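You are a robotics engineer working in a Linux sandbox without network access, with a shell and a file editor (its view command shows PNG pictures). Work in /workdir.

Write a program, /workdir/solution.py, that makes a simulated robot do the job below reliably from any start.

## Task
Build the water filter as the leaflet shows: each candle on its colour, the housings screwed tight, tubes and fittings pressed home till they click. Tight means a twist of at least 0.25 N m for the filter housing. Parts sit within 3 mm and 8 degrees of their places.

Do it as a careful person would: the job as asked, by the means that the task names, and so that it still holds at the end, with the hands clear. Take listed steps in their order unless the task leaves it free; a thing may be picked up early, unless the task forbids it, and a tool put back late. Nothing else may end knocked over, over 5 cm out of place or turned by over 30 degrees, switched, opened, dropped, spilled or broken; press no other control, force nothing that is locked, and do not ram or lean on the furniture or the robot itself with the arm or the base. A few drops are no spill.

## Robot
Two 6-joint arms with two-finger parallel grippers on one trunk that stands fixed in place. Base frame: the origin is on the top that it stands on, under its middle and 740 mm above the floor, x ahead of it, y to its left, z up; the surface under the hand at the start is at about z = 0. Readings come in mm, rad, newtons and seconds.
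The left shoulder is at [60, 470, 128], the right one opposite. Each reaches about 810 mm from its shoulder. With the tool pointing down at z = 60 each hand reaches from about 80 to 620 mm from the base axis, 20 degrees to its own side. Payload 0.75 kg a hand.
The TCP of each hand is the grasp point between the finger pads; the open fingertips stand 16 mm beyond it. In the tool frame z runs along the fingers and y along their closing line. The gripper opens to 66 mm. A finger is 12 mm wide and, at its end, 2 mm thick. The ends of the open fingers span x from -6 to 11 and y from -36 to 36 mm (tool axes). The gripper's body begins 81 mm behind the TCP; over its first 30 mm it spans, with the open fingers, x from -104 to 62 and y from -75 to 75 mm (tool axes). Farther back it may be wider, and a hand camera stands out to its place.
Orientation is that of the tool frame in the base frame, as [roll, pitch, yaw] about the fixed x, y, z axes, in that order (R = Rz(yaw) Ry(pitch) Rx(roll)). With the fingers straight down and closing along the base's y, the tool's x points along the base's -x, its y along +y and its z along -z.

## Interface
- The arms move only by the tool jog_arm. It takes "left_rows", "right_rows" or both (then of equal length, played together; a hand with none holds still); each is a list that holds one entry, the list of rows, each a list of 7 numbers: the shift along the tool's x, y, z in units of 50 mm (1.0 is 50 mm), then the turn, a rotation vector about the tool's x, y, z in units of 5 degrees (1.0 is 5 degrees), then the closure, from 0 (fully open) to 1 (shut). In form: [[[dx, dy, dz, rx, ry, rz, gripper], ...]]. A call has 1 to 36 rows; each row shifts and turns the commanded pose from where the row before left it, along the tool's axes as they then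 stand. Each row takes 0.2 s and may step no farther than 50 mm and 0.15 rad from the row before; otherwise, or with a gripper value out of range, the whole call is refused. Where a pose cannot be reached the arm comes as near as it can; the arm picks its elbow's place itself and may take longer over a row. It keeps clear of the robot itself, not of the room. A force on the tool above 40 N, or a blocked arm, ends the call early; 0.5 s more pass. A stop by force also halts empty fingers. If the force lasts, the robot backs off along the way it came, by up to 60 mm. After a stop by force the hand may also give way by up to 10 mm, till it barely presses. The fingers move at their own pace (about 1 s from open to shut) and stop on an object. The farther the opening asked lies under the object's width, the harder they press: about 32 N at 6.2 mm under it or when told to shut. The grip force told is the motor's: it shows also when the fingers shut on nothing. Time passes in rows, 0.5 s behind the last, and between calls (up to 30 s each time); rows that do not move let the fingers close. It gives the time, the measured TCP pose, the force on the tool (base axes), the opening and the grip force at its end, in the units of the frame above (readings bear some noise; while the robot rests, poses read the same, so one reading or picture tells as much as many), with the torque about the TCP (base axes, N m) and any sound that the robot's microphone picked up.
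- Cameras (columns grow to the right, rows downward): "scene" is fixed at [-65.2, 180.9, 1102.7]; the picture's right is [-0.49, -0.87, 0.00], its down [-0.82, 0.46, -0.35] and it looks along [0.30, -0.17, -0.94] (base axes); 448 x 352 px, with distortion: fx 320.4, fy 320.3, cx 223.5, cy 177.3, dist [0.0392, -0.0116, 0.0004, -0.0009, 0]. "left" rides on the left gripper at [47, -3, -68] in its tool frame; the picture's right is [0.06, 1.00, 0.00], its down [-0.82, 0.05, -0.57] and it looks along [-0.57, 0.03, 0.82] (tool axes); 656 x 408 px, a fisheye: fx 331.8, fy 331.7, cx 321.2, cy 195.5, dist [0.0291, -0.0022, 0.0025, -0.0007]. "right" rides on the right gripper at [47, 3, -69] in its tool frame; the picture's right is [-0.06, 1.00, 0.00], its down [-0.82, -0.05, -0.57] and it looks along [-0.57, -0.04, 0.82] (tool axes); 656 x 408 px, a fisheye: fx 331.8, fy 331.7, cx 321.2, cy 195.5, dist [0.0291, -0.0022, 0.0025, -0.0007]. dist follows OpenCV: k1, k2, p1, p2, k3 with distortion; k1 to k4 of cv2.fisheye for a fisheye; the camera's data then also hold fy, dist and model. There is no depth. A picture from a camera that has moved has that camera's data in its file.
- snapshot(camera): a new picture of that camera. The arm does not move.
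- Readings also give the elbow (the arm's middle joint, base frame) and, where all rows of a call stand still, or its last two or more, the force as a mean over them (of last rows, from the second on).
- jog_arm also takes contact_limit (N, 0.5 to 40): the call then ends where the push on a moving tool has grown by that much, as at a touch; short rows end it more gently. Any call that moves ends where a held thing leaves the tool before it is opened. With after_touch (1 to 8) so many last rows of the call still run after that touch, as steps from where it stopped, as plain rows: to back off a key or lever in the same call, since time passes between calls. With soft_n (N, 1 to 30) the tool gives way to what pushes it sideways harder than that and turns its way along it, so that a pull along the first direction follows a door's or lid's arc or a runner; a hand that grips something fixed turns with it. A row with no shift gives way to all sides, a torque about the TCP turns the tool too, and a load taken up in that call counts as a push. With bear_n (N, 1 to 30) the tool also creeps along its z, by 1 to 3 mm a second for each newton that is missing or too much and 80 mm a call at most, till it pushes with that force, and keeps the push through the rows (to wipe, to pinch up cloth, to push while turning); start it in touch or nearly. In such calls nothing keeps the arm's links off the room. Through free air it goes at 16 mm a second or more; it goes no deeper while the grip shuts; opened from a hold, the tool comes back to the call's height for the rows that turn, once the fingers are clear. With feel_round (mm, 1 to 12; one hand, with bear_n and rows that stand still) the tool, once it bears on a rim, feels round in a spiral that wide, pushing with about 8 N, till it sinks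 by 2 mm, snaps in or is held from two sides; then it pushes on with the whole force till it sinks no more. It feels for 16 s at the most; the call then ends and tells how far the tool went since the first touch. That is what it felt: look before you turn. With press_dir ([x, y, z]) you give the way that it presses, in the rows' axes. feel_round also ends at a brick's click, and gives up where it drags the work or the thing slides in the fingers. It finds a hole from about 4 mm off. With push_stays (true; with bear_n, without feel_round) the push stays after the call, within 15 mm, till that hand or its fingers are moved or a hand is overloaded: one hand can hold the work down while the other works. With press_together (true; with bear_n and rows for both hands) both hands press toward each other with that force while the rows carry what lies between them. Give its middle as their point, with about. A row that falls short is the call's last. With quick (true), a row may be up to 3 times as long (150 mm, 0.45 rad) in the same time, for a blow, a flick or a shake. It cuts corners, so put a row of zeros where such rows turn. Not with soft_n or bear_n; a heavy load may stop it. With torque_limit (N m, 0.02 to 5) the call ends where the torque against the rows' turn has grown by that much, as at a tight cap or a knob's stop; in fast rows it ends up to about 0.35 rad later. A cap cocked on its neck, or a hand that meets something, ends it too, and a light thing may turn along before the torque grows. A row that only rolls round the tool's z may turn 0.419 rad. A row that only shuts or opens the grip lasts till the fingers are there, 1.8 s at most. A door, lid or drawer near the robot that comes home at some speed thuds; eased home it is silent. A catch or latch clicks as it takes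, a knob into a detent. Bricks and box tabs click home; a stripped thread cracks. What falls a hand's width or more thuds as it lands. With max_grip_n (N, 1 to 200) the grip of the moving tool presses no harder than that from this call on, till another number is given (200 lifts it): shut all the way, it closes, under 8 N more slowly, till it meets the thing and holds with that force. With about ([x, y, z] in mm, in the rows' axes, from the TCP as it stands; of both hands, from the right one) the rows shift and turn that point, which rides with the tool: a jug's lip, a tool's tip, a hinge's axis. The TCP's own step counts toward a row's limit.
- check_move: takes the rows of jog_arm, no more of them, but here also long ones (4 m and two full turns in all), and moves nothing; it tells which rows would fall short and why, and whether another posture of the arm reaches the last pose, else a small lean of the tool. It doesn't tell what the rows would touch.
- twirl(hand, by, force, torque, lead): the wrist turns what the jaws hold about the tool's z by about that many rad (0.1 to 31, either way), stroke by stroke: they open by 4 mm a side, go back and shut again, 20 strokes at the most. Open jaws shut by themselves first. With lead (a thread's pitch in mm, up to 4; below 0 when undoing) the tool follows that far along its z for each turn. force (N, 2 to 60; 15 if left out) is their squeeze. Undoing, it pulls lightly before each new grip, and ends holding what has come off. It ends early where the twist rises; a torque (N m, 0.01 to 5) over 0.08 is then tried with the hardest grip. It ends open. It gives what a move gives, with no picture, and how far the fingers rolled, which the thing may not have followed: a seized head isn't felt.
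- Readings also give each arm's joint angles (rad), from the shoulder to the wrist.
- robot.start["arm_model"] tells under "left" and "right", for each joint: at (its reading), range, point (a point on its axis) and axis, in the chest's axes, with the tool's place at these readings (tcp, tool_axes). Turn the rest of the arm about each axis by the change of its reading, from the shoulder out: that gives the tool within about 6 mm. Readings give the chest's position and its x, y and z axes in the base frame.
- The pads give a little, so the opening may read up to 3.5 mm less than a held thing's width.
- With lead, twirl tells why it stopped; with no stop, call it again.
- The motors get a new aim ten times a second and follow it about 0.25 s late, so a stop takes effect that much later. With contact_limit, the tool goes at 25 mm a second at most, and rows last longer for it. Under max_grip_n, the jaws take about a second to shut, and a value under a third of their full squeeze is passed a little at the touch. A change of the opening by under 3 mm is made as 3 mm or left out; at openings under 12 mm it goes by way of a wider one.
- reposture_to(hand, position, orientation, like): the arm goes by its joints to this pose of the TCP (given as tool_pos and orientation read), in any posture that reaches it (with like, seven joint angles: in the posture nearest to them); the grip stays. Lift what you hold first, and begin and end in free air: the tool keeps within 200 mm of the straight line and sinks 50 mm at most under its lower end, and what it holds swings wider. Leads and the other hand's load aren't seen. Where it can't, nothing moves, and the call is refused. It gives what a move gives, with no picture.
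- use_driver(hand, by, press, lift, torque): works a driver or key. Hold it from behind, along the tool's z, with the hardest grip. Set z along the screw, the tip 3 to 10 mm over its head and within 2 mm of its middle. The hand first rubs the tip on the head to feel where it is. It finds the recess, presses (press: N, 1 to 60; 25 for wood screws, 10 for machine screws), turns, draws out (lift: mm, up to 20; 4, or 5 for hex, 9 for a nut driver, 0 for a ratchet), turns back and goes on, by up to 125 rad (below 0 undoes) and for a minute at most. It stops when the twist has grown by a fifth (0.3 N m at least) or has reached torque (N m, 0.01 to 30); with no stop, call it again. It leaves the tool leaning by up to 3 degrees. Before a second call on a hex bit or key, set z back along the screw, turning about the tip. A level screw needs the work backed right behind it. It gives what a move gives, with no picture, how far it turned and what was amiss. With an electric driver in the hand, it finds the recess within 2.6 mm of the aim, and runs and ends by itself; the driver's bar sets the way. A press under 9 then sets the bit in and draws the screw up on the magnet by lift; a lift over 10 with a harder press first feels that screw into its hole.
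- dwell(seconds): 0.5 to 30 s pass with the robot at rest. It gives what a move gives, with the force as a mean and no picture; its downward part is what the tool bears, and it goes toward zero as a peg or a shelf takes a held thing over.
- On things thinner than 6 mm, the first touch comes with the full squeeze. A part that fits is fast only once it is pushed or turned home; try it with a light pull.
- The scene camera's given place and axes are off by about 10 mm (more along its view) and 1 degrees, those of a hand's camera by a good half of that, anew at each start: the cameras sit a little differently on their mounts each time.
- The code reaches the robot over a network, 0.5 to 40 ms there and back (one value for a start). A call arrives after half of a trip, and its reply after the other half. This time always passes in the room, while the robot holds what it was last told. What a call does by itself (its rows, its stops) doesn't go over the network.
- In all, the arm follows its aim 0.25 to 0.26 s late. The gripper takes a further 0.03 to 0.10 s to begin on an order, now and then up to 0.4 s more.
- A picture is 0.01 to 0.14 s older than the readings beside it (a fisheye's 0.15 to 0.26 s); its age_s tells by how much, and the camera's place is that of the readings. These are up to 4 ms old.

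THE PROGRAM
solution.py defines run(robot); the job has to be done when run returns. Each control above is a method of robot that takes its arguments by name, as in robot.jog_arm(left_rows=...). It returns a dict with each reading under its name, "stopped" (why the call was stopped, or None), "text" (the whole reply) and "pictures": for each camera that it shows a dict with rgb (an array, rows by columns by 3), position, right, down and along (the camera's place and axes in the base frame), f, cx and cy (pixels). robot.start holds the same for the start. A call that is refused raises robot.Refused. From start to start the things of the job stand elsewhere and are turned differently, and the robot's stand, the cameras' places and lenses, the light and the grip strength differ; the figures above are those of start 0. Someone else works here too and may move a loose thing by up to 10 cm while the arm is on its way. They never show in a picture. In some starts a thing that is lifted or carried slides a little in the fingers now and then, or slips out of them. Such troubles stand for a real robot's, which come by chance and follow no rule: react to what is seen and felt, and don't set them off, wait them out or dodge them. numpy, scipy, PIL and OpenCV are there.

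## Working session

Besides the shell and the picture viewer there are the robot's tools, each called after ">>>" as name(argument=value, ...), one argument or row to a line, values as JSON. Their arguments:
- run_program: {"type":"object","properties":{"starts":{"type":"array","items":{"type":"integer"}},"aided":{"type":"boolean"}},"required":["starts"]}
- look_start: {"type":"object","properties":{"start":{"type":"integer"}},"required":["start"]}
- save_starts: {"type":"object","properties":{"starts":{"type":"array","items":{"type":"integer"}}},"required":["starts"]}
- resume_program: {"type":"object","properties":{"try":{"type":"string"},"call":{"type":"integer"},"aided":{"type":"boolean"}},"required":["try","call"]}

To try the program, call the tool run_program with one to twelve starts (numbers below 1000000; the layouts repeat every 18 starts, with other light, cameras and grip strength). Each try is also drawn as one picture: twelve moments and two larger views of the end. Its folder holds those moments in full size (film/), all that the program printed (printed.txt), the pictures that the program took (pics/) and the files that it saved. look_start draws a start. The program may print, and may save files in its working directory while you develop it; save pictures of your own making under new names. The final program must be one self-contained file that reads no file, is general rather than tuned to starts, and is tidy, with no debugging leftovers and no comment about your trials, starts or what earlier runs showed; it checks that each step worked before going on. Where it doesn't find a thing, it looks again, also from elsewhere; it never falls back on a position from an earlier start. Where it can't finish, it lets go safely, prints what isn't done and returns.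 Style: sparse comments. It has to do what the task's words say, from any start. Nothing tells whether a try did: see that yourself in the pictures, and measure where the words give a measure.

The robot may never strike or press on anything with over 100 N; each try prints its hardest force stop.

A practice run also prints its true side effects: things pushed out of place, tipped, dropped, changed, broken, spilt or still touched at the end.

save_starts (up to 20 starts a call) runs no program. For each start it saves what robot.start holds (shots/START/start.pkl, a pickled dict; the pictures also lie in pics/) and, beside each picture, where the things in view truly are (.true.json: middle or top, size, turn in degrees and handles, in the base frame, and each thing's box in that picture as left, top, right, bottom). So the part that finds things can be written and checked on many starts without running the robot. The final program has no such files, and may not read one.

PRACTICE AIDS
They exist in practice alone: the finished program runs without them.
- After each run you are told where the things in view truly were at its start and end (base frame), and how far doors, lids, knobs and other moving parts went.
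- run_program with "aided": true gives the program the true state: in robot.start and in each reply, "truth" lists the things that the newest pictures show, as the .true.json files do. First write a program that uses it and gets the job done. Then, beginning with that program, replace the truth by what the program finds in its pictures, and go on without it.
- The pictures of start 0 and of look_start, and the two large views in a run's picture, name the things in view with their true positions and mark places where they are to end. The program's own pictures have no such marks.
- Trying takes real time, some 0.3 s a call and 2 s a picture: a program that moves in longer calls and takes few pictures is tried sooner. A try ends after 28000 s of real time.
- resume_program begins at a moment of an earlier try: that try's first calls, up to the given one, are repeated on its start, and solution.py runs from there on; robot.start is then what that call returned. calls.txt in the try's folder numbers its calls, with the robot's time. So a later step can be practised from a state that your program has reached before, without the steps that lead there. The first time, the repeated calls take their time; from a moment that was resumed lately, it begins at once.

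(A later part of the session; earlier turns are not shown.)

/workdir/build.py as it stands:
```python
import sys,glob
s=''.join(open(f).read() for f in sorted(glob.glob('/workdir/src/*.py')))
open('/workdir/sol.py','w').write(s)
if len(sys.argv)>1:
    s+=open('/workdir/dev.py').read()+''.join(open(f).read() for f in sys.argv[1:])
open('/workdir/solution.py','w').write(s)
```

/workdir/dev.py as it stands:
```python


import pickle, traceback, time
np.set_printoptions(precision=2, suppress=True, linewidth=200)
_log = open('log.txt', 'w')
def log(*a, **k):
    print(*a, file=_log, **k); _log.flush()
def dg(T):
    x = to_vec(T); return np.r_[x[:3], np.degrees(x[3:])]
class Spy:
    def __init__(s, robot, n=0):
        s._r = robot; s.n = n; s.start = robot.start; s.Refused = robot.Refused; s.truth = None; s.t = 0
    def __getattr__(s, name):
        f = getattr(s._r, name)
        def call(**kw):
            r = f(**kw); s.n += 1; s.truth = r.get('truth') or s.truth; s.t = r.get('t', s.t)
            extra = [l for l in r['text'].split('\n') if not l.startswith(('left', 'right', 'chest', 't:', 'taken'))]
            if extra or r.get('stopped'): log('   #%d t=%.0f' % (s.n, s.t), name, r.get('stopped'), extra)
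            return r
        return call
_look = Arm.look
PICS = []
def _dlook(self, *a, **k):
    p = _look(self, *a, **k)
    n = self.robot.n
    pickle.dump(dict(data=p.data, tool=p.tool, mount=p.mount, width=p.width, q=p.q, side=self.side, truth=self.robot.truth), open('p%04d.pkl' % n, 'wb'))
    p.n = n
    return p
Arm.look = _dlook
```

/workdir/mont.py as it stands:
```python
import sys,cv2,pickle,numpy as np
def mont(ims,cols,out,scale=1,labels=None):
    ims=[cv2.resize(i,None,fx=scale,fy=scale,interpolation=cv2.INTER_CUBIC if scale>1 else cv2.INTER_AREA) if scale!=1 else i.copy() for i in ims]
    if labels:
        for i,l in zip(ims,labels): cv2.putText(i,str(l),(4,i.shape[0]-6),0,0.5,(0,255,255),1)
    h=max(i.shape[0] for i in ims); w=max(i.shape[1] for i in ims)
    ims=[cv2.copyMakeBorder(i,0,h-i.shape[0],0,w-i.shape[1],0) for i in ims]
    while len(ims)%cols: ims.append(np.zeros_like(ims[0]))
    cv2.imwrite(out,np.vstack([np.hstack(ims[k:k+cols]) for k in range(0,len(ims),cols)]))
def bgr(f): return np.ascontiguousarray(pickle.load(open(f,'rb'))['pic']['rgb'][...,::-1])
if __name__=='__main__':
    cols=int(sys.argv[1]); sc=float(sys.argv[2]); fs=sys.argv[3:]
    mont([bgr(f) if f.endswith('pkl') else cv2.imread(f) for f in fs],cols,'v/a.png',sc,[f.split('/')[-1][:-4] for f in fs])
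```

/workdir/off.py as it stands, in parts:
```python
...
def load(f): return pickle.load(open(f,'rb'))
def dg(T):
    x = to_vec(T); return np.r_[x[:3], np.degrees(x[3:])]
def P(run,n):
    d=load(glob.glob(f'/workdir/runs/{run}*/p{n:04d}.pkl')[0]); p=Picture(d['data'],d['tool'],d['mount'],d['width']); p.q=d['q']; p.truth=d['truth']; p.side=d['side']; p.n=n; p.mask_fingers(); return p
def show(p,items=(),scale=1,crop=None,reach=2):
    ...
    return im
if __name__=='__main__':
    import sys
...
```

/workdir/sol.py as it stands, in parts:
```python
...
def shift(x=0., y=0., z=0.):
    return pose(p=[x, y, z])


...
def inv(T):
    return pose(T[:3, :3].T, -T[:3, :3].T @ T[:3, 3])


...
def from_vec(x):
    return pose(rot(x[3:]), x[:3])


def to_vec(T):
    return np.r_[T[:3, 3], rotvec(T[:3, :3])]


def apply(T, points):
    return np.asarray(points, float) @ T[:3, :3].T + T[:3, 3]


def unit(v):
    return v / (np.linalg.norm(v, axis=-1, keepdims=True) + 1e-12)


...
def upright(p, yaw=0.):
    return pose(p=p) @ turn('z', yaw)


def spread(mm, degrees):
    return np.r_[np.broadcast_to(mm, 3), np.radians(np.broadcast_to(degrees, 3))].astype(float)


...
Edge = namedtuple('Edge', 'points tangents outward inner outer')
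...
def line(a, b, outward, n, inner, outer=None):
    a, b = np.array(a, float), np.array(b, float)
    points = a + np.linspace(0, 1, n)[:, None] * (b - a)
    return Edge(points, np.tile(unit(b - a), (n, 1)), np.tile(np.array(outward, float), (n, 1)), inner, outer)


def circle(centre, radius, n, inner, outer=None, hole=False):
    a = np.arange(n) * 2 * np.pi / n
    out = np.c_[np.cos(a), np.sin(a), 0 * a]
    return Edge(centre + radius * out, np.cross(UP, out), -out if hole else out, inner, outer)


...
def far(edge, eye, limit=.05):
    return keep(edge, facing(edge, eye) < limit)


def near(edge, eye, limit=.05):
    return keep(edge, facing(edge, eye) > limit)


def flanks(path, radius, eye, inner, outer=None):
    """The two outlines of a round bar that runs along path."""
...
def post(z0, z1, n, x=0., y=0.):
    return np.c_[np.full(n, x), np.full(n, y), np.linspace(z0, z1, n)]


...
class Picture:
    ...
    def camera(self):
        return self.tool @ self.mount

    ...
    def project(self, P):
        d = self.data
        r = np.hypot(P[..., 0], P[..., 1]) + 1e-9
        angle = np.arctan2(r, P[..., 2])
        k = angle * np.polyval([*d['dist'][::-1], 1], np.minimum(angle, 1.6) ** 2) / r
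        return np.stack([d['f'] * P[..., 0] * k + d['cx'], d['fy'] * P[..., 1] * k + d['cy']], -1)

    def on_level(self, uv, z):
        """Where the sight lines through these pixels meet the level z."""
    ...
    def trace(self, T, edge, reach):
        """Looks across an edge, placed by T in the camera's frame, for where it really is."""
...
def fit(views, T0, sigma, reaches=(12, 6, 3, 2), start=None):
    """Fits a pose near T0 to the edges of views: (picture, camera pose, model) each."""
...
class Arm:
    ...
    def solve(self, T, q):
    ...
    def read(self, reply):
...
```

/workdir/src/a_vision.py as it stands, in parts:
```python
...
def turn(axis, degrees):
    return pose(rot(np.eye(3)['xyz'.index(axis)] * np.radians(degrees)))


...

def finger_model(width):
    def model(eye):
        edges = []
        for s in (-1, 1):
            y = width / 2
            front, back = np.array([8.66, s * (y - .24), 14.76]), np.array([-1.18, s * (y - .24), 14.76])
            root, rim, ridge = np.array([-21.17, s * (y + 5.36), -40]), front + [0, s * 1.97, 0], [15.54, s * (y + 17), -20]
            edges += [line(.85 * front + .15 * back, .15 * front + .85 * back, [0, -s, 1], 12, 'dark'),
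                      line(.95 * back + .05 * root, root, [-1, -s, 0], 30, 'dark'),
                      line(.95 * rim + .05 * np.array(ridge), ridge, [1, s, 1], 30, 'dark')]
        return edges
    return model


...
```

View /workdir/v/a.png

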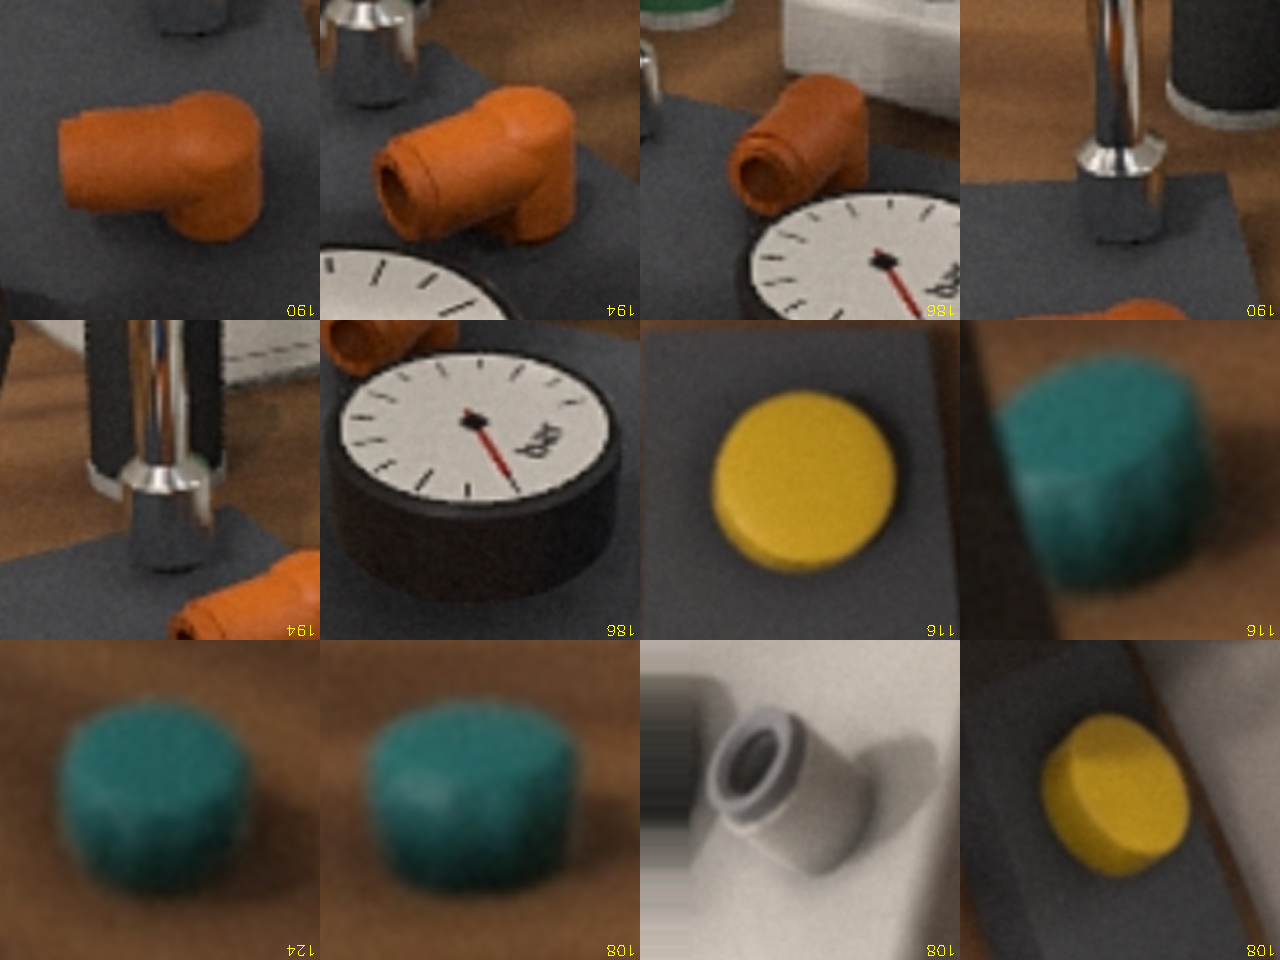

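```bash
cd /workdir && cat >> off.py <<'E'
E
python3 - <<'E'
import re
s=open('/workdir/off.py').read()
s=s.replace("if __name__","""def rect(p,T,ax,ay,rx,ry,s=2,step=20):
    X,Y=np.meshgrid(np.arange(rx[0],rx[1],1/s),np.arange(ry[0],ry[1],1/s))
    Q=X[...,None]*np.array(ax,float)+Y[...,None]*np.array(ay,float)
    uv=p.project(apply(inv(p.camera)@T,Q)).astype(np.float32)
    im=cv2.remap(np.ascontiguousarray(p.data['rgb'][...,::-1]),uv,None,cv2.INTER_CUBIC)
    ov=im.copy()
    for x in np.arange(np.ceil(rx[0]/step)*step,rx[1],step):
        u=int((x-rx[0])*s); cv2.line(ov,(u,0),(u,9999),(0,255,0),1); cv2.putText(im,'%d'%x,(u+1,10),0,.33,(0,0,255),1)
    for y in np.arange(np.ceil(ry[0]/step)*step,ry[1],step):
        v=int((y-ry[0])*s); cv2.line(ov,(0,v),(9999,v),(0,255,0),1); cv2.putText(im,'%d'%y,(1,v-1),0,.33,(0,0,255),1)
    return cv2.addWeighted(im,.8,ov,.2,0)
if __name__""")
open('/workdir/off.py','w').write(s)
E
cat > t10.py <<'E'
from off import *
ims=[]
for n,ax in ((222,[1,0,0]),(225,[0,1,0])):
    T=load('runs/007_start12/rt%04d.pkl'%n); ims.append(rect(P('007',n),T,ax,[0,0,1],(-140,120),(-260,30),2.4))
mont(ims,2,'v/a.png')
d=load('shots/0/start.pkl'); print(d['arm_model']['right'])
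E
python3 t10.py
```

```text
{'at': [0.35081, -0.38991, 0.0, 1.82125, -0.00244, 1.72543, 0.34819], 'range': [[-3.05433, 3.05433], [-1.81514, 1.22173], [0.0, 0.0], [0.03491, 3.10669], [-3.05433, 3.05433], [-1.8326, 2.19911], [-3.05433, 3.05433]], 'point': [[60.0, -470.0, -48.0], [60.0, -470.0, 0.0], [60.0, -470.0, 0.0], [4.6, -490.3, 300.2], [190.6, -422.2, 328.0], [283.6, -388.2, 341.9], [282.2, -389.0, 237.1]], 'axis': [[0.0, 0.0, 1.0], [-0.3436, 0.9391, 0.0], [0.0, 0.0, 0.0], [-0.3436, 0.9391, 0.0], [0.93, 0.3403, 0.139], [-0.3433, 0.9392, -0.0025], [-0.0134, -0.0075, -0.9999]], 'slides': [False, False, False, False, False, False, False], 'tcp': [281.0, -389.7, 142.1], 'tool_axes': [[-0.9999, -0.0014, 0.0126], [-0.0015, 1.0, -0.0075], [-0.0126, -0.0075, -0.9999]]}
```

View /workdir/v/a.png

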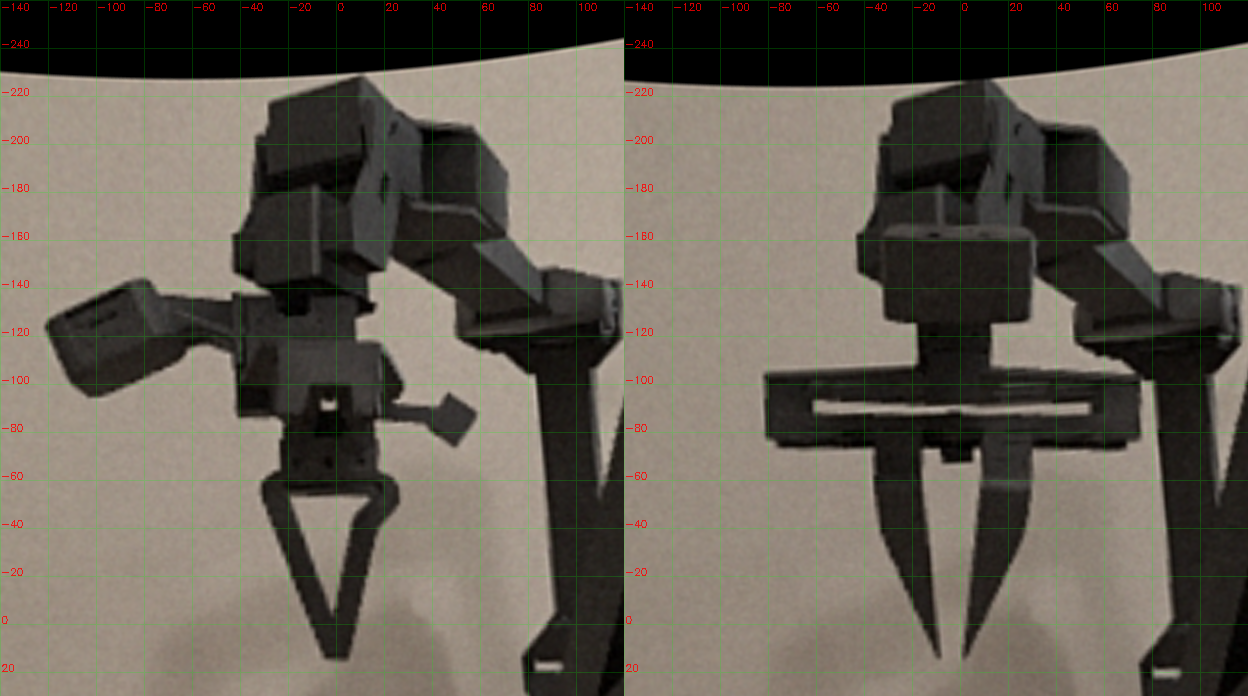

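```bash
cd /workdir
cat > t10.py <<'E'
from off import *
import json
for s in range(18):
    tr={}
    for f in glob.glob(f'/workdir/shots/{s}/pics/*.true.json'):
        d=json.load(open(f)); d=d if isinstance(d,list) else d.get('things',d)
        for t in d: tr[(t['name'],tuple(t['centre']))]=t
    tu=sorted([t for t in tr.values() if 'link' in t['name']],key=lambda t:t['centre'][0])
    if not tu: continue
    T=upright(tu[-1]['centre'],tu[-1]['yaw']+90)
    print(s,tu[-1]['centre'][:2],tu[-1]['yaw']+90,[(t['name'].split()[-1],apply(inv(T),t['centre'])[:2].round().tolist(),t['yaw']-tu[-1]['yaw'],t['tilt']) for t in tr.values() if t['name'].split()[-1] in('gauge','elbow','spout')], [t['centre'][:2] for t in tr.values() if t['name'].endswith(('candle','housing'))])
E
python3 t10.py | sed 's/\.0//g'
cat > t11.py <<'E'
from off import *
ims=[]
def side(n,c,rx,rz,s):
    p=P('007',n); d=p.camera[:3,3]-[*c,0]; a=unit(np.array([d[1],-d[0],0])); return rect(p,shift(*c,0),a,[0,0,-1],rx,rz,s,10)
ims=[side(132,(413,-180),(-40,40),(-130,20),4),side(144,(405,-103),(-40,40),(-130,20),4),
 rect(P('007',214),upright([173,77,0],10),[0,1,0],[0,0,-1],(-40,40),(-100,50),4,10),rect(P('007',214),upright([313,111,0],10),[0,1,0],[0,0,-1],(-50,50),(-185,0),3.2,10)]
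mont(ims,4,'v/a.png')
E
python3 t11.py
```

```text
0 [266, 140] -3 [('elbow', [93, -17], 0, 3), ('gauge', [57, 25], 0, 0)] [[420, -96], [335, 37], [388, -42], [407, -197], [408, -273], [414, -374]]
1 [174, 120] -2 [('elbow', [93, -17], 0, 3), ('gauge', [56, 26], 0, 0)] [[394, -105], [457, -18], [373, -31], [425, -173], [394, -261], [442, -354]]
2 [166, 90] -7 [('elbow', [94, -16], 0, 3), ('gauge', [57, 26], 0, 0)] [[396, -102], [379, 38], [372, -43], [396, -170], [400, -270], [397, -358]]
3 [211, 110] 2 [('elbow', [92, -16], 0, 3), ('gauge', [57, 25], 0, 0)] [[367, -129], [378, 0], [440, -130], [419, -222], [411, -320], [406, -429]]
4 [281, 119] 3 [('elbow', [92, -17], 0, 3), ('gauge', [56, 26], 0, 0)] [[389, -117], [378, 23], [423, -37], [408, -197], [405, -275], [451, -357]]
5 [335, 171] 3 [('elbow', [93, -17], 0, 3), ('gauge', [57, 25], 0, 0)] [[453, -64], [429, 81], [437, -1], [423, -158], [467, -249], [458, -341]]
6 [134, 79] 0 [('elbow', [93, -17], 0, 3), ('gauge', [57, 25], 0, 0)] [[381, -113], [374, 44], [390, -42], [410, -183], [412, -263], [417, -367]]
7 [322, 104] 2 [('elbow', [93, -16], 0, 3), ('gauge', [57, 26], 0, 0)] [[434, -120], [416, 15], [420, -56], [431, -192], [428, -268], [404, -389]]
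8 [168, 72] 19 [('elbow', [93, -16], 0, 3), ('gauge', [57, 26], 0, 0)] [[408, -128], [391, 46], [415, -71], [401, -204], [404, -311], [404, -392]]
9 [263, 149] -7 [('elbow', [93, -17], 0, 3), ('gauge', [57, 25], 0, 0)] [[456, -116], [423, 31], [391, -33], [470, -181], [423, -264], [454, -375]]
10 [342, 138] 15 [('elbow', [94, -17], 0, 3), ('gauge', [57, 25], 0, 0)] [[376, -103], [384, -26], [449, -76], [403, -174], [415, -267], [424, -349]]
11 [280, 120] 3 [('elbow', [92, -16], 0, 3), ('gauge', [56, 26], 0, 0)] [[408, -134], [451, 17], [418, -57], [418, -217], [419, -302], [395, -400]]
12 [173, 77] 10 [('elbow', [94, -16], 0, 3), ('gauge', [57, 25], 0, 0)] [[405, -103], [404, 56], [408, -22], [413, -180], [398, -275], [407, -361]]
13 [294, 124] -5 [('elbow', [93, -16], 0, 3), ('gauge', [57, 26], 0, 0)] [[385, -99], [456, -93], [391, -39], [419, -181], [397, -263], [444, -358]]
14 [171, 96] -5 [('elbow', [94, -16], 0, 3), ('gauge', [57, 26], 0, 0)] [[405, -112], [446, -37], [460, -101], [412, -184], [436, -280], [440, -359]]
15 [310, 121] 3 [('elbow', [93, -16], 0, 3), ('gauge', [57, 26], 0, 0)] [[392, -55], [458, 15], [453, -42], [404, -179], [415, -257], [457, -345]]
16 [327, 144] -3 [('elbow', [93, -16], 0, 3), ('gauge', [57, 26], 0, 0)] [[393, -94], [472, -22], [405, -26], [465, -173], [483, -256], [456, -342]]
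17 [339, 124] 7 [('elbow', [93, -17], 0, 3), ('gauge', [57, 25], 0, 0)] [[381, -118], [280, 29], [410, -55], [405, -196], [401, -295], [416, -381]]
```

View /workdir/v/a.png

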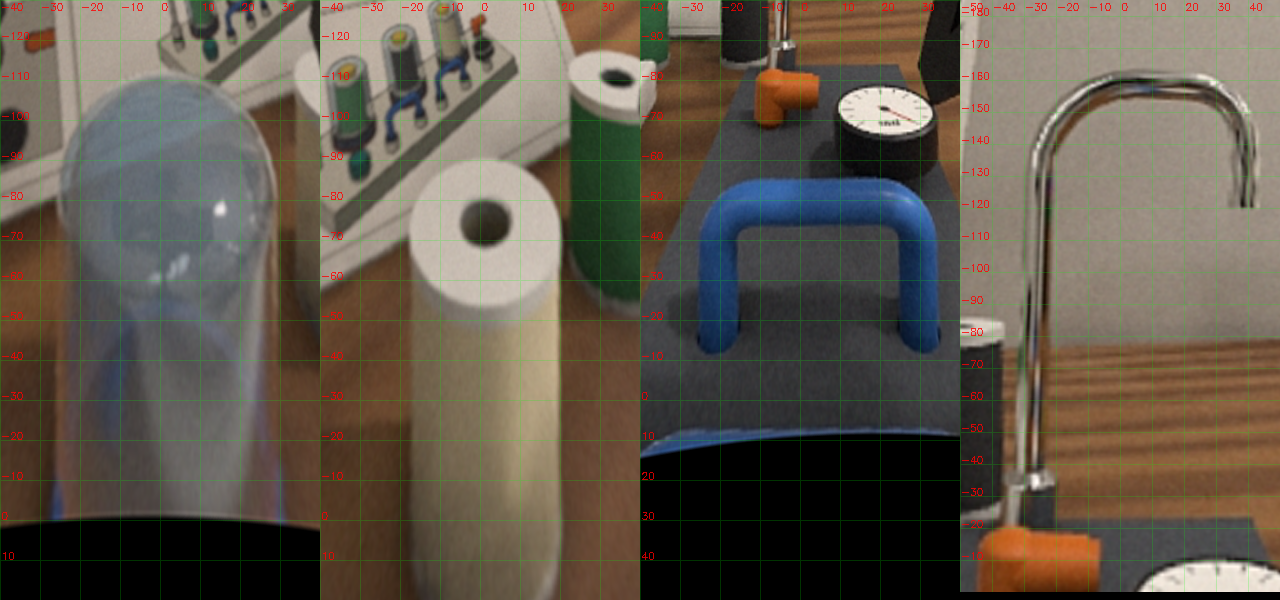

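```bash
cd /workdir && cat > shape.py <<'E'
from off import *
from scipy.spatial import cKDTree
def shape_fit(make,p0,obs,psig=2.,rsig=.4,out='v/a.png',h=None,size=30,first=(20,12,6,3),cols=4,centre=(0,0,0),px=300):
    """make(**params)->model ; obs: [(picture,T0)]"""
    names=list(p0); x0=np.array([p0[k] for k in names],float); x=x0.copy()
    M=lambda x: make(**dict(zip(names,x)))
    sg=spread(8,rsig)
    Ts=[fit([(p,p.camera,M(x))],T,sg,first).T for p,T in obs]
    for reach in (4,3,2,2):
        data=[]
        for (p,_),T in zip(obs,Ts):
            Tc=inv(p.camera)@T; data.append([p.trace(Tc,e,reach)[1:3] for e in M(x)(inv(Tc)[:3,3])])
        def res(v):
            m=M(v[:len(x)]); o=[(v[:len(x)]-x0)/psig*.3]
            for k,((p,T0),d) in enumerate(zip(obs,data)):
                y=v[len(x)+6*k:][:6]; o.append(y/sg*.3); Tc=inv(p.camera)@T0@from_vec(y); eye=inv(inv(p.camera)@Ts[k])[:3,3]
                for e,(uv,n) in zip(m(eye),d):
                    if not len(uv): continue
                    if not len(e.points): o.append(np.zeros(len(uv))); continue
                    q=p.project(apply(Tc,e.points)); t=unit(p.project(apply(Tc,e.points+.1*e.tangents))-q); i=cKDTree(q).query(uv)[1]
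                    o.append(((uv-q[i])*(t[i][:,::-1]*[-1,1])).sum(1))
            return np.concatenate(o)
        v=np.r_[x,np.ravel([to_vec(inv(T0)@T) for (p,T0),T in zip(obs,Ts)])]
        r=least_squares(res,v,loss='cauchy',f_scale=.4,max_nfev=12,x_scale=np.r_[np.ones(len(x)),np.tile([1,1,1,.01,.01,.01],len(obs))]); v=r.x; x=v[:len(x)]
        Ts=[T0@from_vec(v[len(x)+6*k:][:6]) for k,(p,T0) in enumerate(obs)]
    print({k:round(float(a),2) for k,a in zip(names,x)},'mad %.2f'%np.median(np.abs(r.fun)))
    ims=[]
    for (p,T0),T in zip(obs,Ts):
        f=fit([(p,p.camera,M(x))],T,spread(.01,.01),(2,)); print(p.n,dg(inv(T0)@T),f.hits,f.tried)
        c=apply(T,centre); hh=int(size*330/np.linalg.norm(c-p.camera[:3,3])); ims.append(show(p,[(T,M(x))],px/2/hh,(c,hh)))
    return ims
def arc(c,r,a0,a1,n):
    a=np.radians(np.linspace(a0,a1,n)); return np.array(c,float)+r*np.c_[0*a,np.cos(a),np.sin(a)]
E
cat > t10.py <<'E'
from shape import *
R=lambda n:P('007',n)
ims=[]
def ring(r):
    a=np.radians(np.arange(0,360,6.)); path=np.c_[(28-r)*np.cos(a),(28-r)*np.sin(a),0*a+2]
    return lambda eye: flanks(path,r,eye,'red')
ims+=shape_fit(ring,dict(r=2),[(R(n),upright([324,-450,16])) for n in (108,112)],size=35)
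def bung(rt,zb):
    return lambda eye:[far(circle([0,0,17],rt,60,'yellow'),eye,-.02),near(circle([0,0,zb],12,60,'yellow'),eye,.02)]
ims+=shape_fit(bung,dict(rt=11.6,zb=10),[(R(116),upright([376,-568,5])),(R(124),upright([376,-568,5])),(R(108),upright([376,-568,5])),(R(108),upright([318,-569,5])),(R(150),upright([318,-569,5]))],size=20,centre=(0,0,13))[::2][:2]
def candle(col):
  def make(rh,zc,rb,z0):
    return lambda eye:[far(circle([0,0,75],18.5,60,'white'),eye,0),near(circle([0,0,zc],18.5,60,col,hole=True)._replace(outward=circle([0,0,zc],18.5,60,col).outward),eye,.1)._replace(inner=None,outer=col),circle([0,0,75],rh,30,'white',hole=True),*flanks(post(8,68,20),rb,eye,col),near(circle([0,0,z0],rb,60,col),eye,.05)]
  return make
ims+=shape_fit(candle('green'),dict(rh=6.5,zc=71,rb=18,z0=4),[(R(n),upright([408,-22,0])) for n in (140,144,128,194,219)],size=45,centre=(0,0,45))[:4]
def tube(r,b,h):
    path=np.r_[post(24,49.5-b-1,8,0,h),arc([0,h-b,49.5-b],b,0,90,8),np.linspace([0,h-b-2,49.5],[0,-h+b+2,49.5],12),arc([0,b-h,49.5-b],b,90,180,8),post(49.5-b-1,24,8,0,-h)]
    return lambda eye: flanks(path,r,eye,'blue')
ims+=shape_fit(lambda r,b:tube(r,b,25),dict(r=5,b=10),[(R(n),upright([*c,5],10)) for n,c in ((214,(173,77)),(174,(124,68)),(170,(173,77)),(186,(173,77)),(178,(124,68)))],size=38,centre=(0,0,40),first=(30,20,12,6,3))[:4]
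mont(ims,4,'v/a.png')
E
time python3 t10.py
```

```text
{'r': 2.02} mad 0.16
108 [ 2.74  3.23  0.82  0.31 -0.42  0.01] 117 120
112 [ 3.18  1.68  1.3   0.02 -0.17  0.01] 112 120
{'rt': 12.21, 'zb': 8.88} mad 0.11
116 [ 4.92  2.43 -4.93  0.07 -0.04  0.  ] 51 56
124 [ 6.3   4.63 -7.49  4.94 -0.14 -0.  ] 56 56
108 [0. 0. 0. 0. 0. 0.] 0 0
108 [ 4.04  0.79 -5.   -0.09 -0.12  0.  ] 59 59
150 [ 4.06  2.44 -9.22 -0.02  0.24 -0.  ] 57 58
{'rh': 5.91, 'zc': 70.98, 'rb': 17.78, 'z0': 7.23} mad 0.17
140 [-1.84  0.91  2.95  0.62 -0.14 -0.  ] 115 150
144 [-1.   -2.36  1.16  1.23 -0.75 -0.  ] 110 127
128 [-0.51 -1.8   4.12  1.26 -0.33 -0.  ] 135 153
194 [-6.7   8.92 -5.12 -0.21 -1.07 -0.  ] 95 155
219 [ 0.05 11.73  2.04 -1.47 -0.47  0.  ] 115 155
{'r': 4.76, 'b': 10.06} mad 0.16
214 [-0.06  4.87 -4.92  0.82  0.33  0.25] 88 88
174 [-0.17  4.5  -4.56  0.55  0.11  0.3 ] 86 88
170 [ 0.58  3.62 -3.41  0.29  0.2   0.29] 68 86
186 [ 0.94 10.56 -6.1   9.45  0.14 -0.71] 56 84
178 [ 0.36  4.88 -4.93  0.29  0.48  0.02] 75 88
real	0m11.003s
user	0m15.699s
sys	0m0.228s
```

View /workdir/v/a.png

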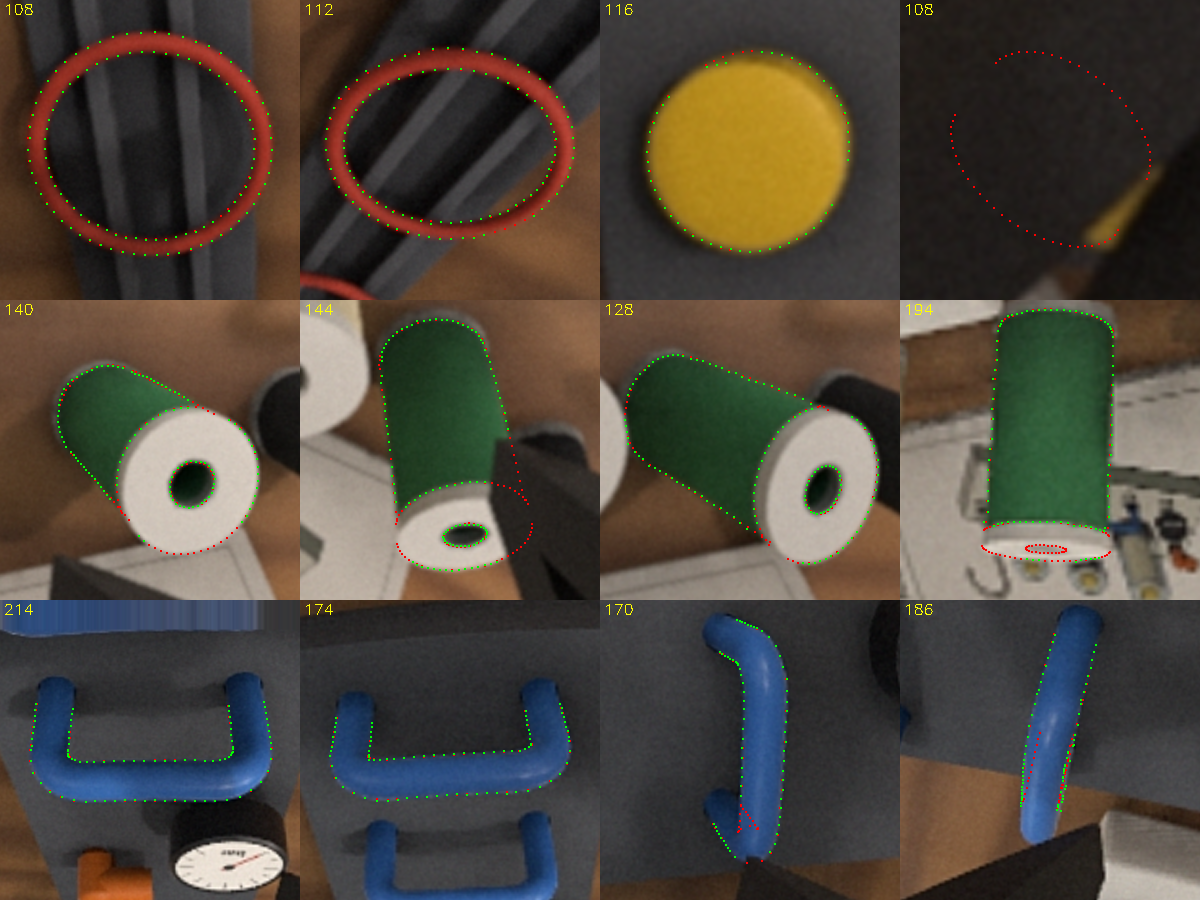

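```bash
cd /workdir && cat >> shape.py <<'E'
def tri(obs):
    A=np.zeros((3,3)); b=np.zeros(3)
    for p,uv in obs:
        o=p.camera[:3,3]; d=p.data; xy=(np.array(uv,float)-[d['cx'],d['cy']])/[d['f'],d['fy']]; a=bent=np.linalg.norm(xy)
        for _ in range(6): a=bent/np.polyval([*d['dist'][::-1],1],a*a)
        r=p.camera[:3,:3]@np.r_[np.sin(a)*xy/bent,np.cos(a)]; M=np.eye(3)-np.outer(r,r); A+=M; b+=M@o
    return np.linalg.solve(A,b)
E
cat > t10.py <<'E'
from shape import *
R=lambda n:P('007',n)
print('leaf top left',tri([(R(194),(1092-656,787-408)),(R(199),(279,1207-816)),(R(204),(1141-656,1210-816)),(R(214),(959-656,1612-1224))]),'bottom',R(219).on_level([(487,29),(628,52)],0),R(147).on_level([(1031-656,629-408)],0))
ims=[]
def housing(rc,zc,rb,zt):
    return lambda eye:[near(circle([0,0,0],28.5,90,'blue'),eye,.02),near(circle([0,0,zc],rc,90,None,'blue'),eye,.15),far(circle([0,0,zt],rb,90,None),eye,-.02),*flanks(post(25,85,15),rb,eye,None)]
ims+=shape_fit(housing,dict(rc=27.5,zc=14,rb=26.5,zt=97),[(R(n),upright([*c,0])) for n,c in ((128,(413,-180)),(128,(398,-275)),(140,(413,-180)),(136,(398,-275)),(120,(407,-361)),(147,(398,-275)))],size=60,centre=(0,0,60))[:4]
def gauge(rd,zb):
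    return lambda eye:[circle([0,0,42],rd,90,'white','dark'),far(circle([0,0,42],20,90,None),eye,-.02),near(circle([0,0,zb],20,90,None),eye,.02)]
ims+=shape_fit(gauge,dict(rd=18.5,zb=26),[(R(n),upright([225,116,2])) for n in (182,186,170,214,199)],size=28,centre=(0,0,38),first=(12,6,3))[:2]
def elbow(r,rb,zb,L):
    def m(eye):
        a=np.radians(np.arange(0,360,12.)); out=np.c_[np.cos(a),0*a,np.sin(a)]
        mouth=Edge([0,L,zb]+6.5*out,np.cross([0,1,0],out),out,'orange',None)
        return [*flanks(np.linspace([0,9,zb],[0,19,zb],10),rb,eye,'orange'),*flanks(post(22,37,12),r,eye,'orange'),far(circle([0,0,40],r-.5,40,'orange'),eye,-.05)]
    return m
ims+=shape_fit(elbow,dict(r=8,rb=7.5,zb=33,L=22),[(R(n),upright([269,74,1],10)) for n in (182,190,194,170,214)],size=22,centre=(0,6,32),rsig=3)[:3]
def cap(r,h):
    return lambda eye:[far(circle([0,0,h],r-.5,40,'teal'),eye,-.02),near(circle([0,0,0],r,40,None),eye,.02),*flanks(post(2,h-2,8),r,eye,'teal')]
c=tri([(R(116),(435,278)),(R(124),(324,262)),(R(108),(331,369)),(R(150),(518,101)),(R(120),(403,113))]); print('cap',c)
ims+=shape_fit(cap,dict(r=11,h=16),[(R(n),upright([*c[:2],0])) for n in (108,124,120,150,147)],size=20,centre=(0,0,8),first=(6,3))[:3]
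mont(ims,4,'v/a.png')
E
time python3 t10.py
```

```text
leaf top left [580.95  72.3  256.29] bottom [[458.72  43.31   0.  ]
 [640.05  83.95   0.  ]] [[ 541.66 -364.49    0.  ]]
{'rc': 26.51, 'zc': 7.16, 'rb': 26.11, 'zt': 87.01} mad 0.37
128 [ 0.25  3.84  4.02  0.17 -0.66  0.  ] 88 102
128 [-0.29  4.08  4.76 -1.93 -0.31  0.  ] 109 142
140 [-0.17  3.61  2.   -0.84  0.35  0.01] 86 118
136 [-0.6   2.75  1.69 -0.18  1.27  0.  ] 88 126
120 [ 5.17  2.05  6.15 -0.07 -0.59  0.03] 94 128
147 [-0.5   0.03 14.37  3.98 -2.18 -0.01] 92 108
{'rd': 19.97, 'zb': 22.41} mad 0.12
182 [  9.86   0.84 -12.74   0.18   1.53  -0.  ] 165 178
186 [  8.26 -11.16  -9.7    0.69   0.6    0.  ] 158 178
170 [ 11.17  -1.72 -15.44   0.18   1.49  -0.  ] 161 173
214 [ 16.54   6.15 -11.19   0.28   1.21  -0.  ] 114 168
199 [ 13.06   0.69 -20.28  -0.02   1.91   0.  ] 154 178
{'r': 8.08, 'rb': 7.08, 'zb': 35.51, 'L': 22.0} mad 0.20
182 [ 3.34 -3.78 -5.08 -4.23  0.04  0.19] 48 64
190 [-12.07   1.48   9.35  -0.72   0.88   2.01] 42 64
194 [ 1.47 -1.56 -2.11 -4.59 -2.49 -1.03] 47 64
170 [-13.08   6.49  12.41  -1.79  -0.94   2.76] 44 64
214 [ 28.16  -5.35  -9.86  -4.75 -15.68  -3.95] 43 63
cap [ 539.42 -444.65    7.97]
{'r': 13.6, 'h': 15.0} mad 0.15
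108 [-0.75 -1.14  0.48  0.11 -6.77  0.01] 51 56
124 [-2.54 -0.68  3.52  0.19  0.11 -0.  ] 47 54
120 [ 2.2   0.1   0.82  0.15 -3.46  0.  ] 53 55
150 [-0.09  2.5  -0.63 -0.25 -0.01 -0.  ] 50 55
147 [ 0.98  0.95 -3.77 -0.3   0.02 -0.  ] 49 54
real	0m36.174s
user	0m45.589s
sys	0m0.484s
```

View /workdir/v/a.png

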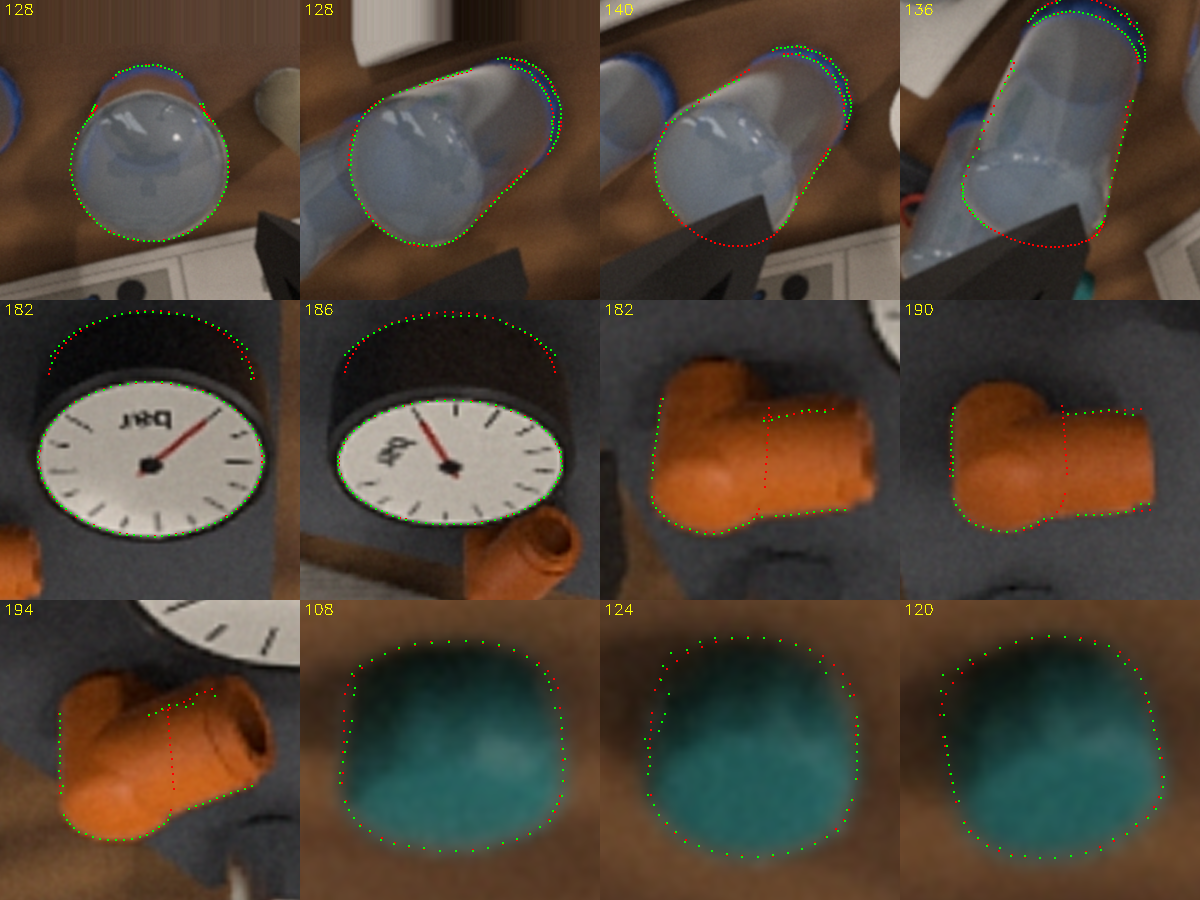

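```bash
cd /workdir && python3 - <<'E'
s=open('src/a_vision.py').read()
s=s.replace('''def finger_model(width):''','''def bend(y, z, radius, first, last, n=8):
    a = np.radians(np.linspace(first, last, n))
    return np.c_[0 * a, y + radius * np.cos(a), z + radius * np.sin(a)]


def lathe(*profile):
    """Points on a round solid, from (radius, height) pairs."""
    return np.concatenate([circle([0, 0, z], radius, 60, None).points for radius, z in profile])


def outline(points, eye, n, inner, outer=None):
    """The outline of a convex solid."""
    middle = points.mean(0)
    ahead = unit(middle - eye)
    right = unit(np.cross(ahead, np.eye(3)[np.abs(ahead).argmin()]))
    flat = (points - eye) @ np.c_[right, np.cross(ahead, right)] / ((points - eye) @ ahead)[:, None]
    hull = cv2.convexHull(1000 * flat.astype(np.float32), returnPoints=False)[:, 0]
    hull = np.r_[hull, hull[0]]
    run = np.r_[0, np.linalg.norm(np.diff(flat[hull], axis=0), axis=1).cumsum()]
    share, k = np.modf(np.interp((np.arange(n) + .5) / n * run[-1], run, np.arange(len(run))))
    a, b = points[hull[k.astype(int)]], points[hull[k.astype(int) + 1]]
    spots = a + share[:, None] * (b - a)
    out = unit(np.cross(b - a, spots - eye))
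    return Edge(spots, unit(b - a), out * np.sign((out * (spots - middle)).sum(1))[:, None], inner, outer)


def finger_model(width):''')
open('src/a_vision.py','w').write(s)
s=open('shape.py').read()
s=s.replace("""    sg=spread(8,rsig)
    Ts=[fit([(p,p.camera,M(x))],T,sg,first).T for p,T in obs]""","""    sg=spread(own,.3); nx=len(x)
    Ts=[fit([(p,p.camera,M(x))],T,spread((8,8,1),.3),first).T for p,T in obs]; com=np.zeros(6)""").replace("psig=2.,","psig=2.,own=.7,")
s=s.replace("o=[(v[:len(x)]-x0)/psig*.3]","o=[(v[:len(x)]-x0)/psig*.3,v[-6:]/spread(10,rsig)*.3]")
s=s.replace("o.append(y/sg*.3)","o+=[(y-v[-6:])/sg*.1]*20")
s=s.replace("for (p,T0),T in zip(obs,Ts)])]","for (p,T0),T in zip(obs,Ts)]),com]").replace("len(obs))]); v=r.x;","len(obs)+1)]); v=r.x; com=v[-6:];")
s=s.replace("for reach in (4,3,2,2):","for reach in (6,4,3,2,2):")
open('shape.py','w').write(s)
E
python3 build.py
cat > t10.py <<'E'
from shape import *
import sys
R=lambda n:P('007',n)
ims=[]
def housing(rc,rb,zt,rt,zh):
    return lambda eye:[near(circle([0,0,0],rc,90,'blue'),eye,.02),outline(lathe((rb,14),(rb,zt),(rt,zh),(12,100)),eye,120,None)]
def gauge(rd,zb):
    return lambda eye:[circle([0,0,42],rd,90,'white','dark'),outline(lathe((20,zb),(20,41.5)),eye,90,None)]
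def elbow(r,rb,zb,L,z0,rt,dz,rm):
    def m(eye):
        return [outline(lathe((r,z0),(r,41-dz),(rt,41)),eye,70,'orange'),outline(apply(shift(z=zb)@turn('x',-90),lathe((rb,0),(rb,L-2.5),(rm,L))),eye,70,'orange')]
    return m
def cap(r,h,rt):
    return lambda eye:[outline(lathe((r,0),(r,h-1),(rt,h)),eye,70,None)]
def bung(r,rt,zb):
    return lambda eye:[outline(lathe((r,zb),(r,16),(rt,17)),eye,70,'yellow')]
if sys.argv[1]=='a':
  ims+=shape_fit(housing,dict(rc=28,rb=26,zt=90,rt=23,zh=97),[(R(n),upright([*c,0])) for n,c in ((128,(413,-178)),(128,(398,-273)),(140,(413,-178)),(136,(398,-273)),(120,(407,-359)),(132,(413,-178)))],size=60,centre=(0,0,60))[:4]
  ims+=shape_fit(bung,dict(r=11.5,rt=11,zb=10),[(R(116),upright([376,-568,5])),(R(124),upright([376,-568,5])),(R(108),upright([318,-569,5])),(R(150),upright([318,-569,5]))],size=20,centre=(0,0,13))[::2]
else:
  ims+=shape_fit(gauge,dict(rd=18.5,zb=26),[(R(n),upright([225,116,2])) for n in (182,186,170,214,199)],size=28,centre=(0,0,38),first=(12,6,3),rsig=2)[:2]
  ims+=shape_fit(elbow,dict(r=8,rb=7.2,zb=33,L=22,z0=18,rt=6,dz=2,rm=6.5),[(R(n),upright([269,72,1],10)@turn('x',-3)) for n in (182,190,194,170,214)],size=22,centre=(0,6,32),rsig=2)[:4]
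  ims+=shape_fit(cap,dict(r=13,h=16,rt=12),[(R(n),upright([539.4,-444.6,0])) for n in (108,124,120,150,147)],size=20,centre=(0,0,8),first=(6,3))[:2]
mont(ims,4,'v/%s.png'%sys.argv[1])
E
export OMP_NUM_THREADS=1; python3 t10.py a > a.txt & python3 t10.py b; wait; cat a.txt
```

```text
{'rd': 18.29, 'zb': 26.67} mad 0.09
182 [-0.33 -0.07 -2.65  0.24  1.83 -0.8 ] 151 180
186 [ 0.58 -1.02 -1.35  1.09  1.39 -0.82] 168 180
170 [ 0.74 -0.7  -2.32  0.49  1.63 -0.81] 144 168
214 [ 0.57  1.16 -2.71  0.39  1.91 -0.78] 123 170
199 [-0.02  0.04 -4.67  0.28  1.87 -0.8 ] 137 180
{'r': 8.11, 'rb': 6.96, 'zb': 35.38, 'L': 22.13, 'z0': 21.63, 'rt': 6.15, 'dz': 1.96, 'rm': 5.77} mad 0.05
182 [ 0.47  0.13 -2.26 -0.98 -0.49  0.09] 90 140
190 [ 0.53  0.19 -1.94 -0.71 -0.35 -0.22] 88 140
194 [ 0.68  1.01 -1.85 -1.07 -0.53  0.08] 75 140
170 [ 1.19 -0.66 -1.   -0.94 -0.41  0.08] 83 140
214 [ 1.27  0.46 -2.76 -0.99 -0.42  0.19] 77 140
{'r': 13.56, 'h': 14.47, 'rt': 12.96} mad 0.08
108 [-0.17 -1.18  0.7   0.05 -8.97  0.07] 63 70
124 [ 0.75  0.2   1.73  0.01 -8.84  0.06] 63 70
120 [ 1.91 -0.26  1.91  0.06 -8.79  0.06] 67 70
150 [ 0.14  2.32  0.97 -0.16 -8.89  0.06] 66 70
147 [-0.41  1.14 -0.33 -0.13 -8.9   0.05] 64 70
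{'rc': 27.06, 'rb': 27.31, 'zt': 87.83, 'rt': 26.02, 'zh': 91.6} mad 0.12
128 [-1.71  1.8  -2.48  0.14  1.83 -0.22] 116 146
128 [ 0.26  1.5  -2.96  0.39  0.24 -0.2 ] 123 156
140 [-0.12  1.57 -3.86  0.15  0.37 -0.23] 88 133
136 [-0.37  1.51 -2.89  0.22  0.11 -0.21] 115 139
120 [ 5.49 -0.01 -0.28 -0.33  0.16 -0.25] 79 134
132 [ 0.35  0.29 -2.2  -0.32  0.4  -0.22] 65 88
{'r': 11.99, 'rt': 11.6, 'zb': 8.83} mad 0.04
116 [ 4.35  2.84 -1.73  0.06  0.02 -0.08] 65 70
124 [ 5.29  3.34 -2.08  0.11  0.01 -0.06] 66 70
108 [ 3.12  3.07 -2.47  0.07 -0.01 -0.06] 70 70
150 [ 4.02  4.38 -2.61  0.02  0.04 -0.07] 68 70
```

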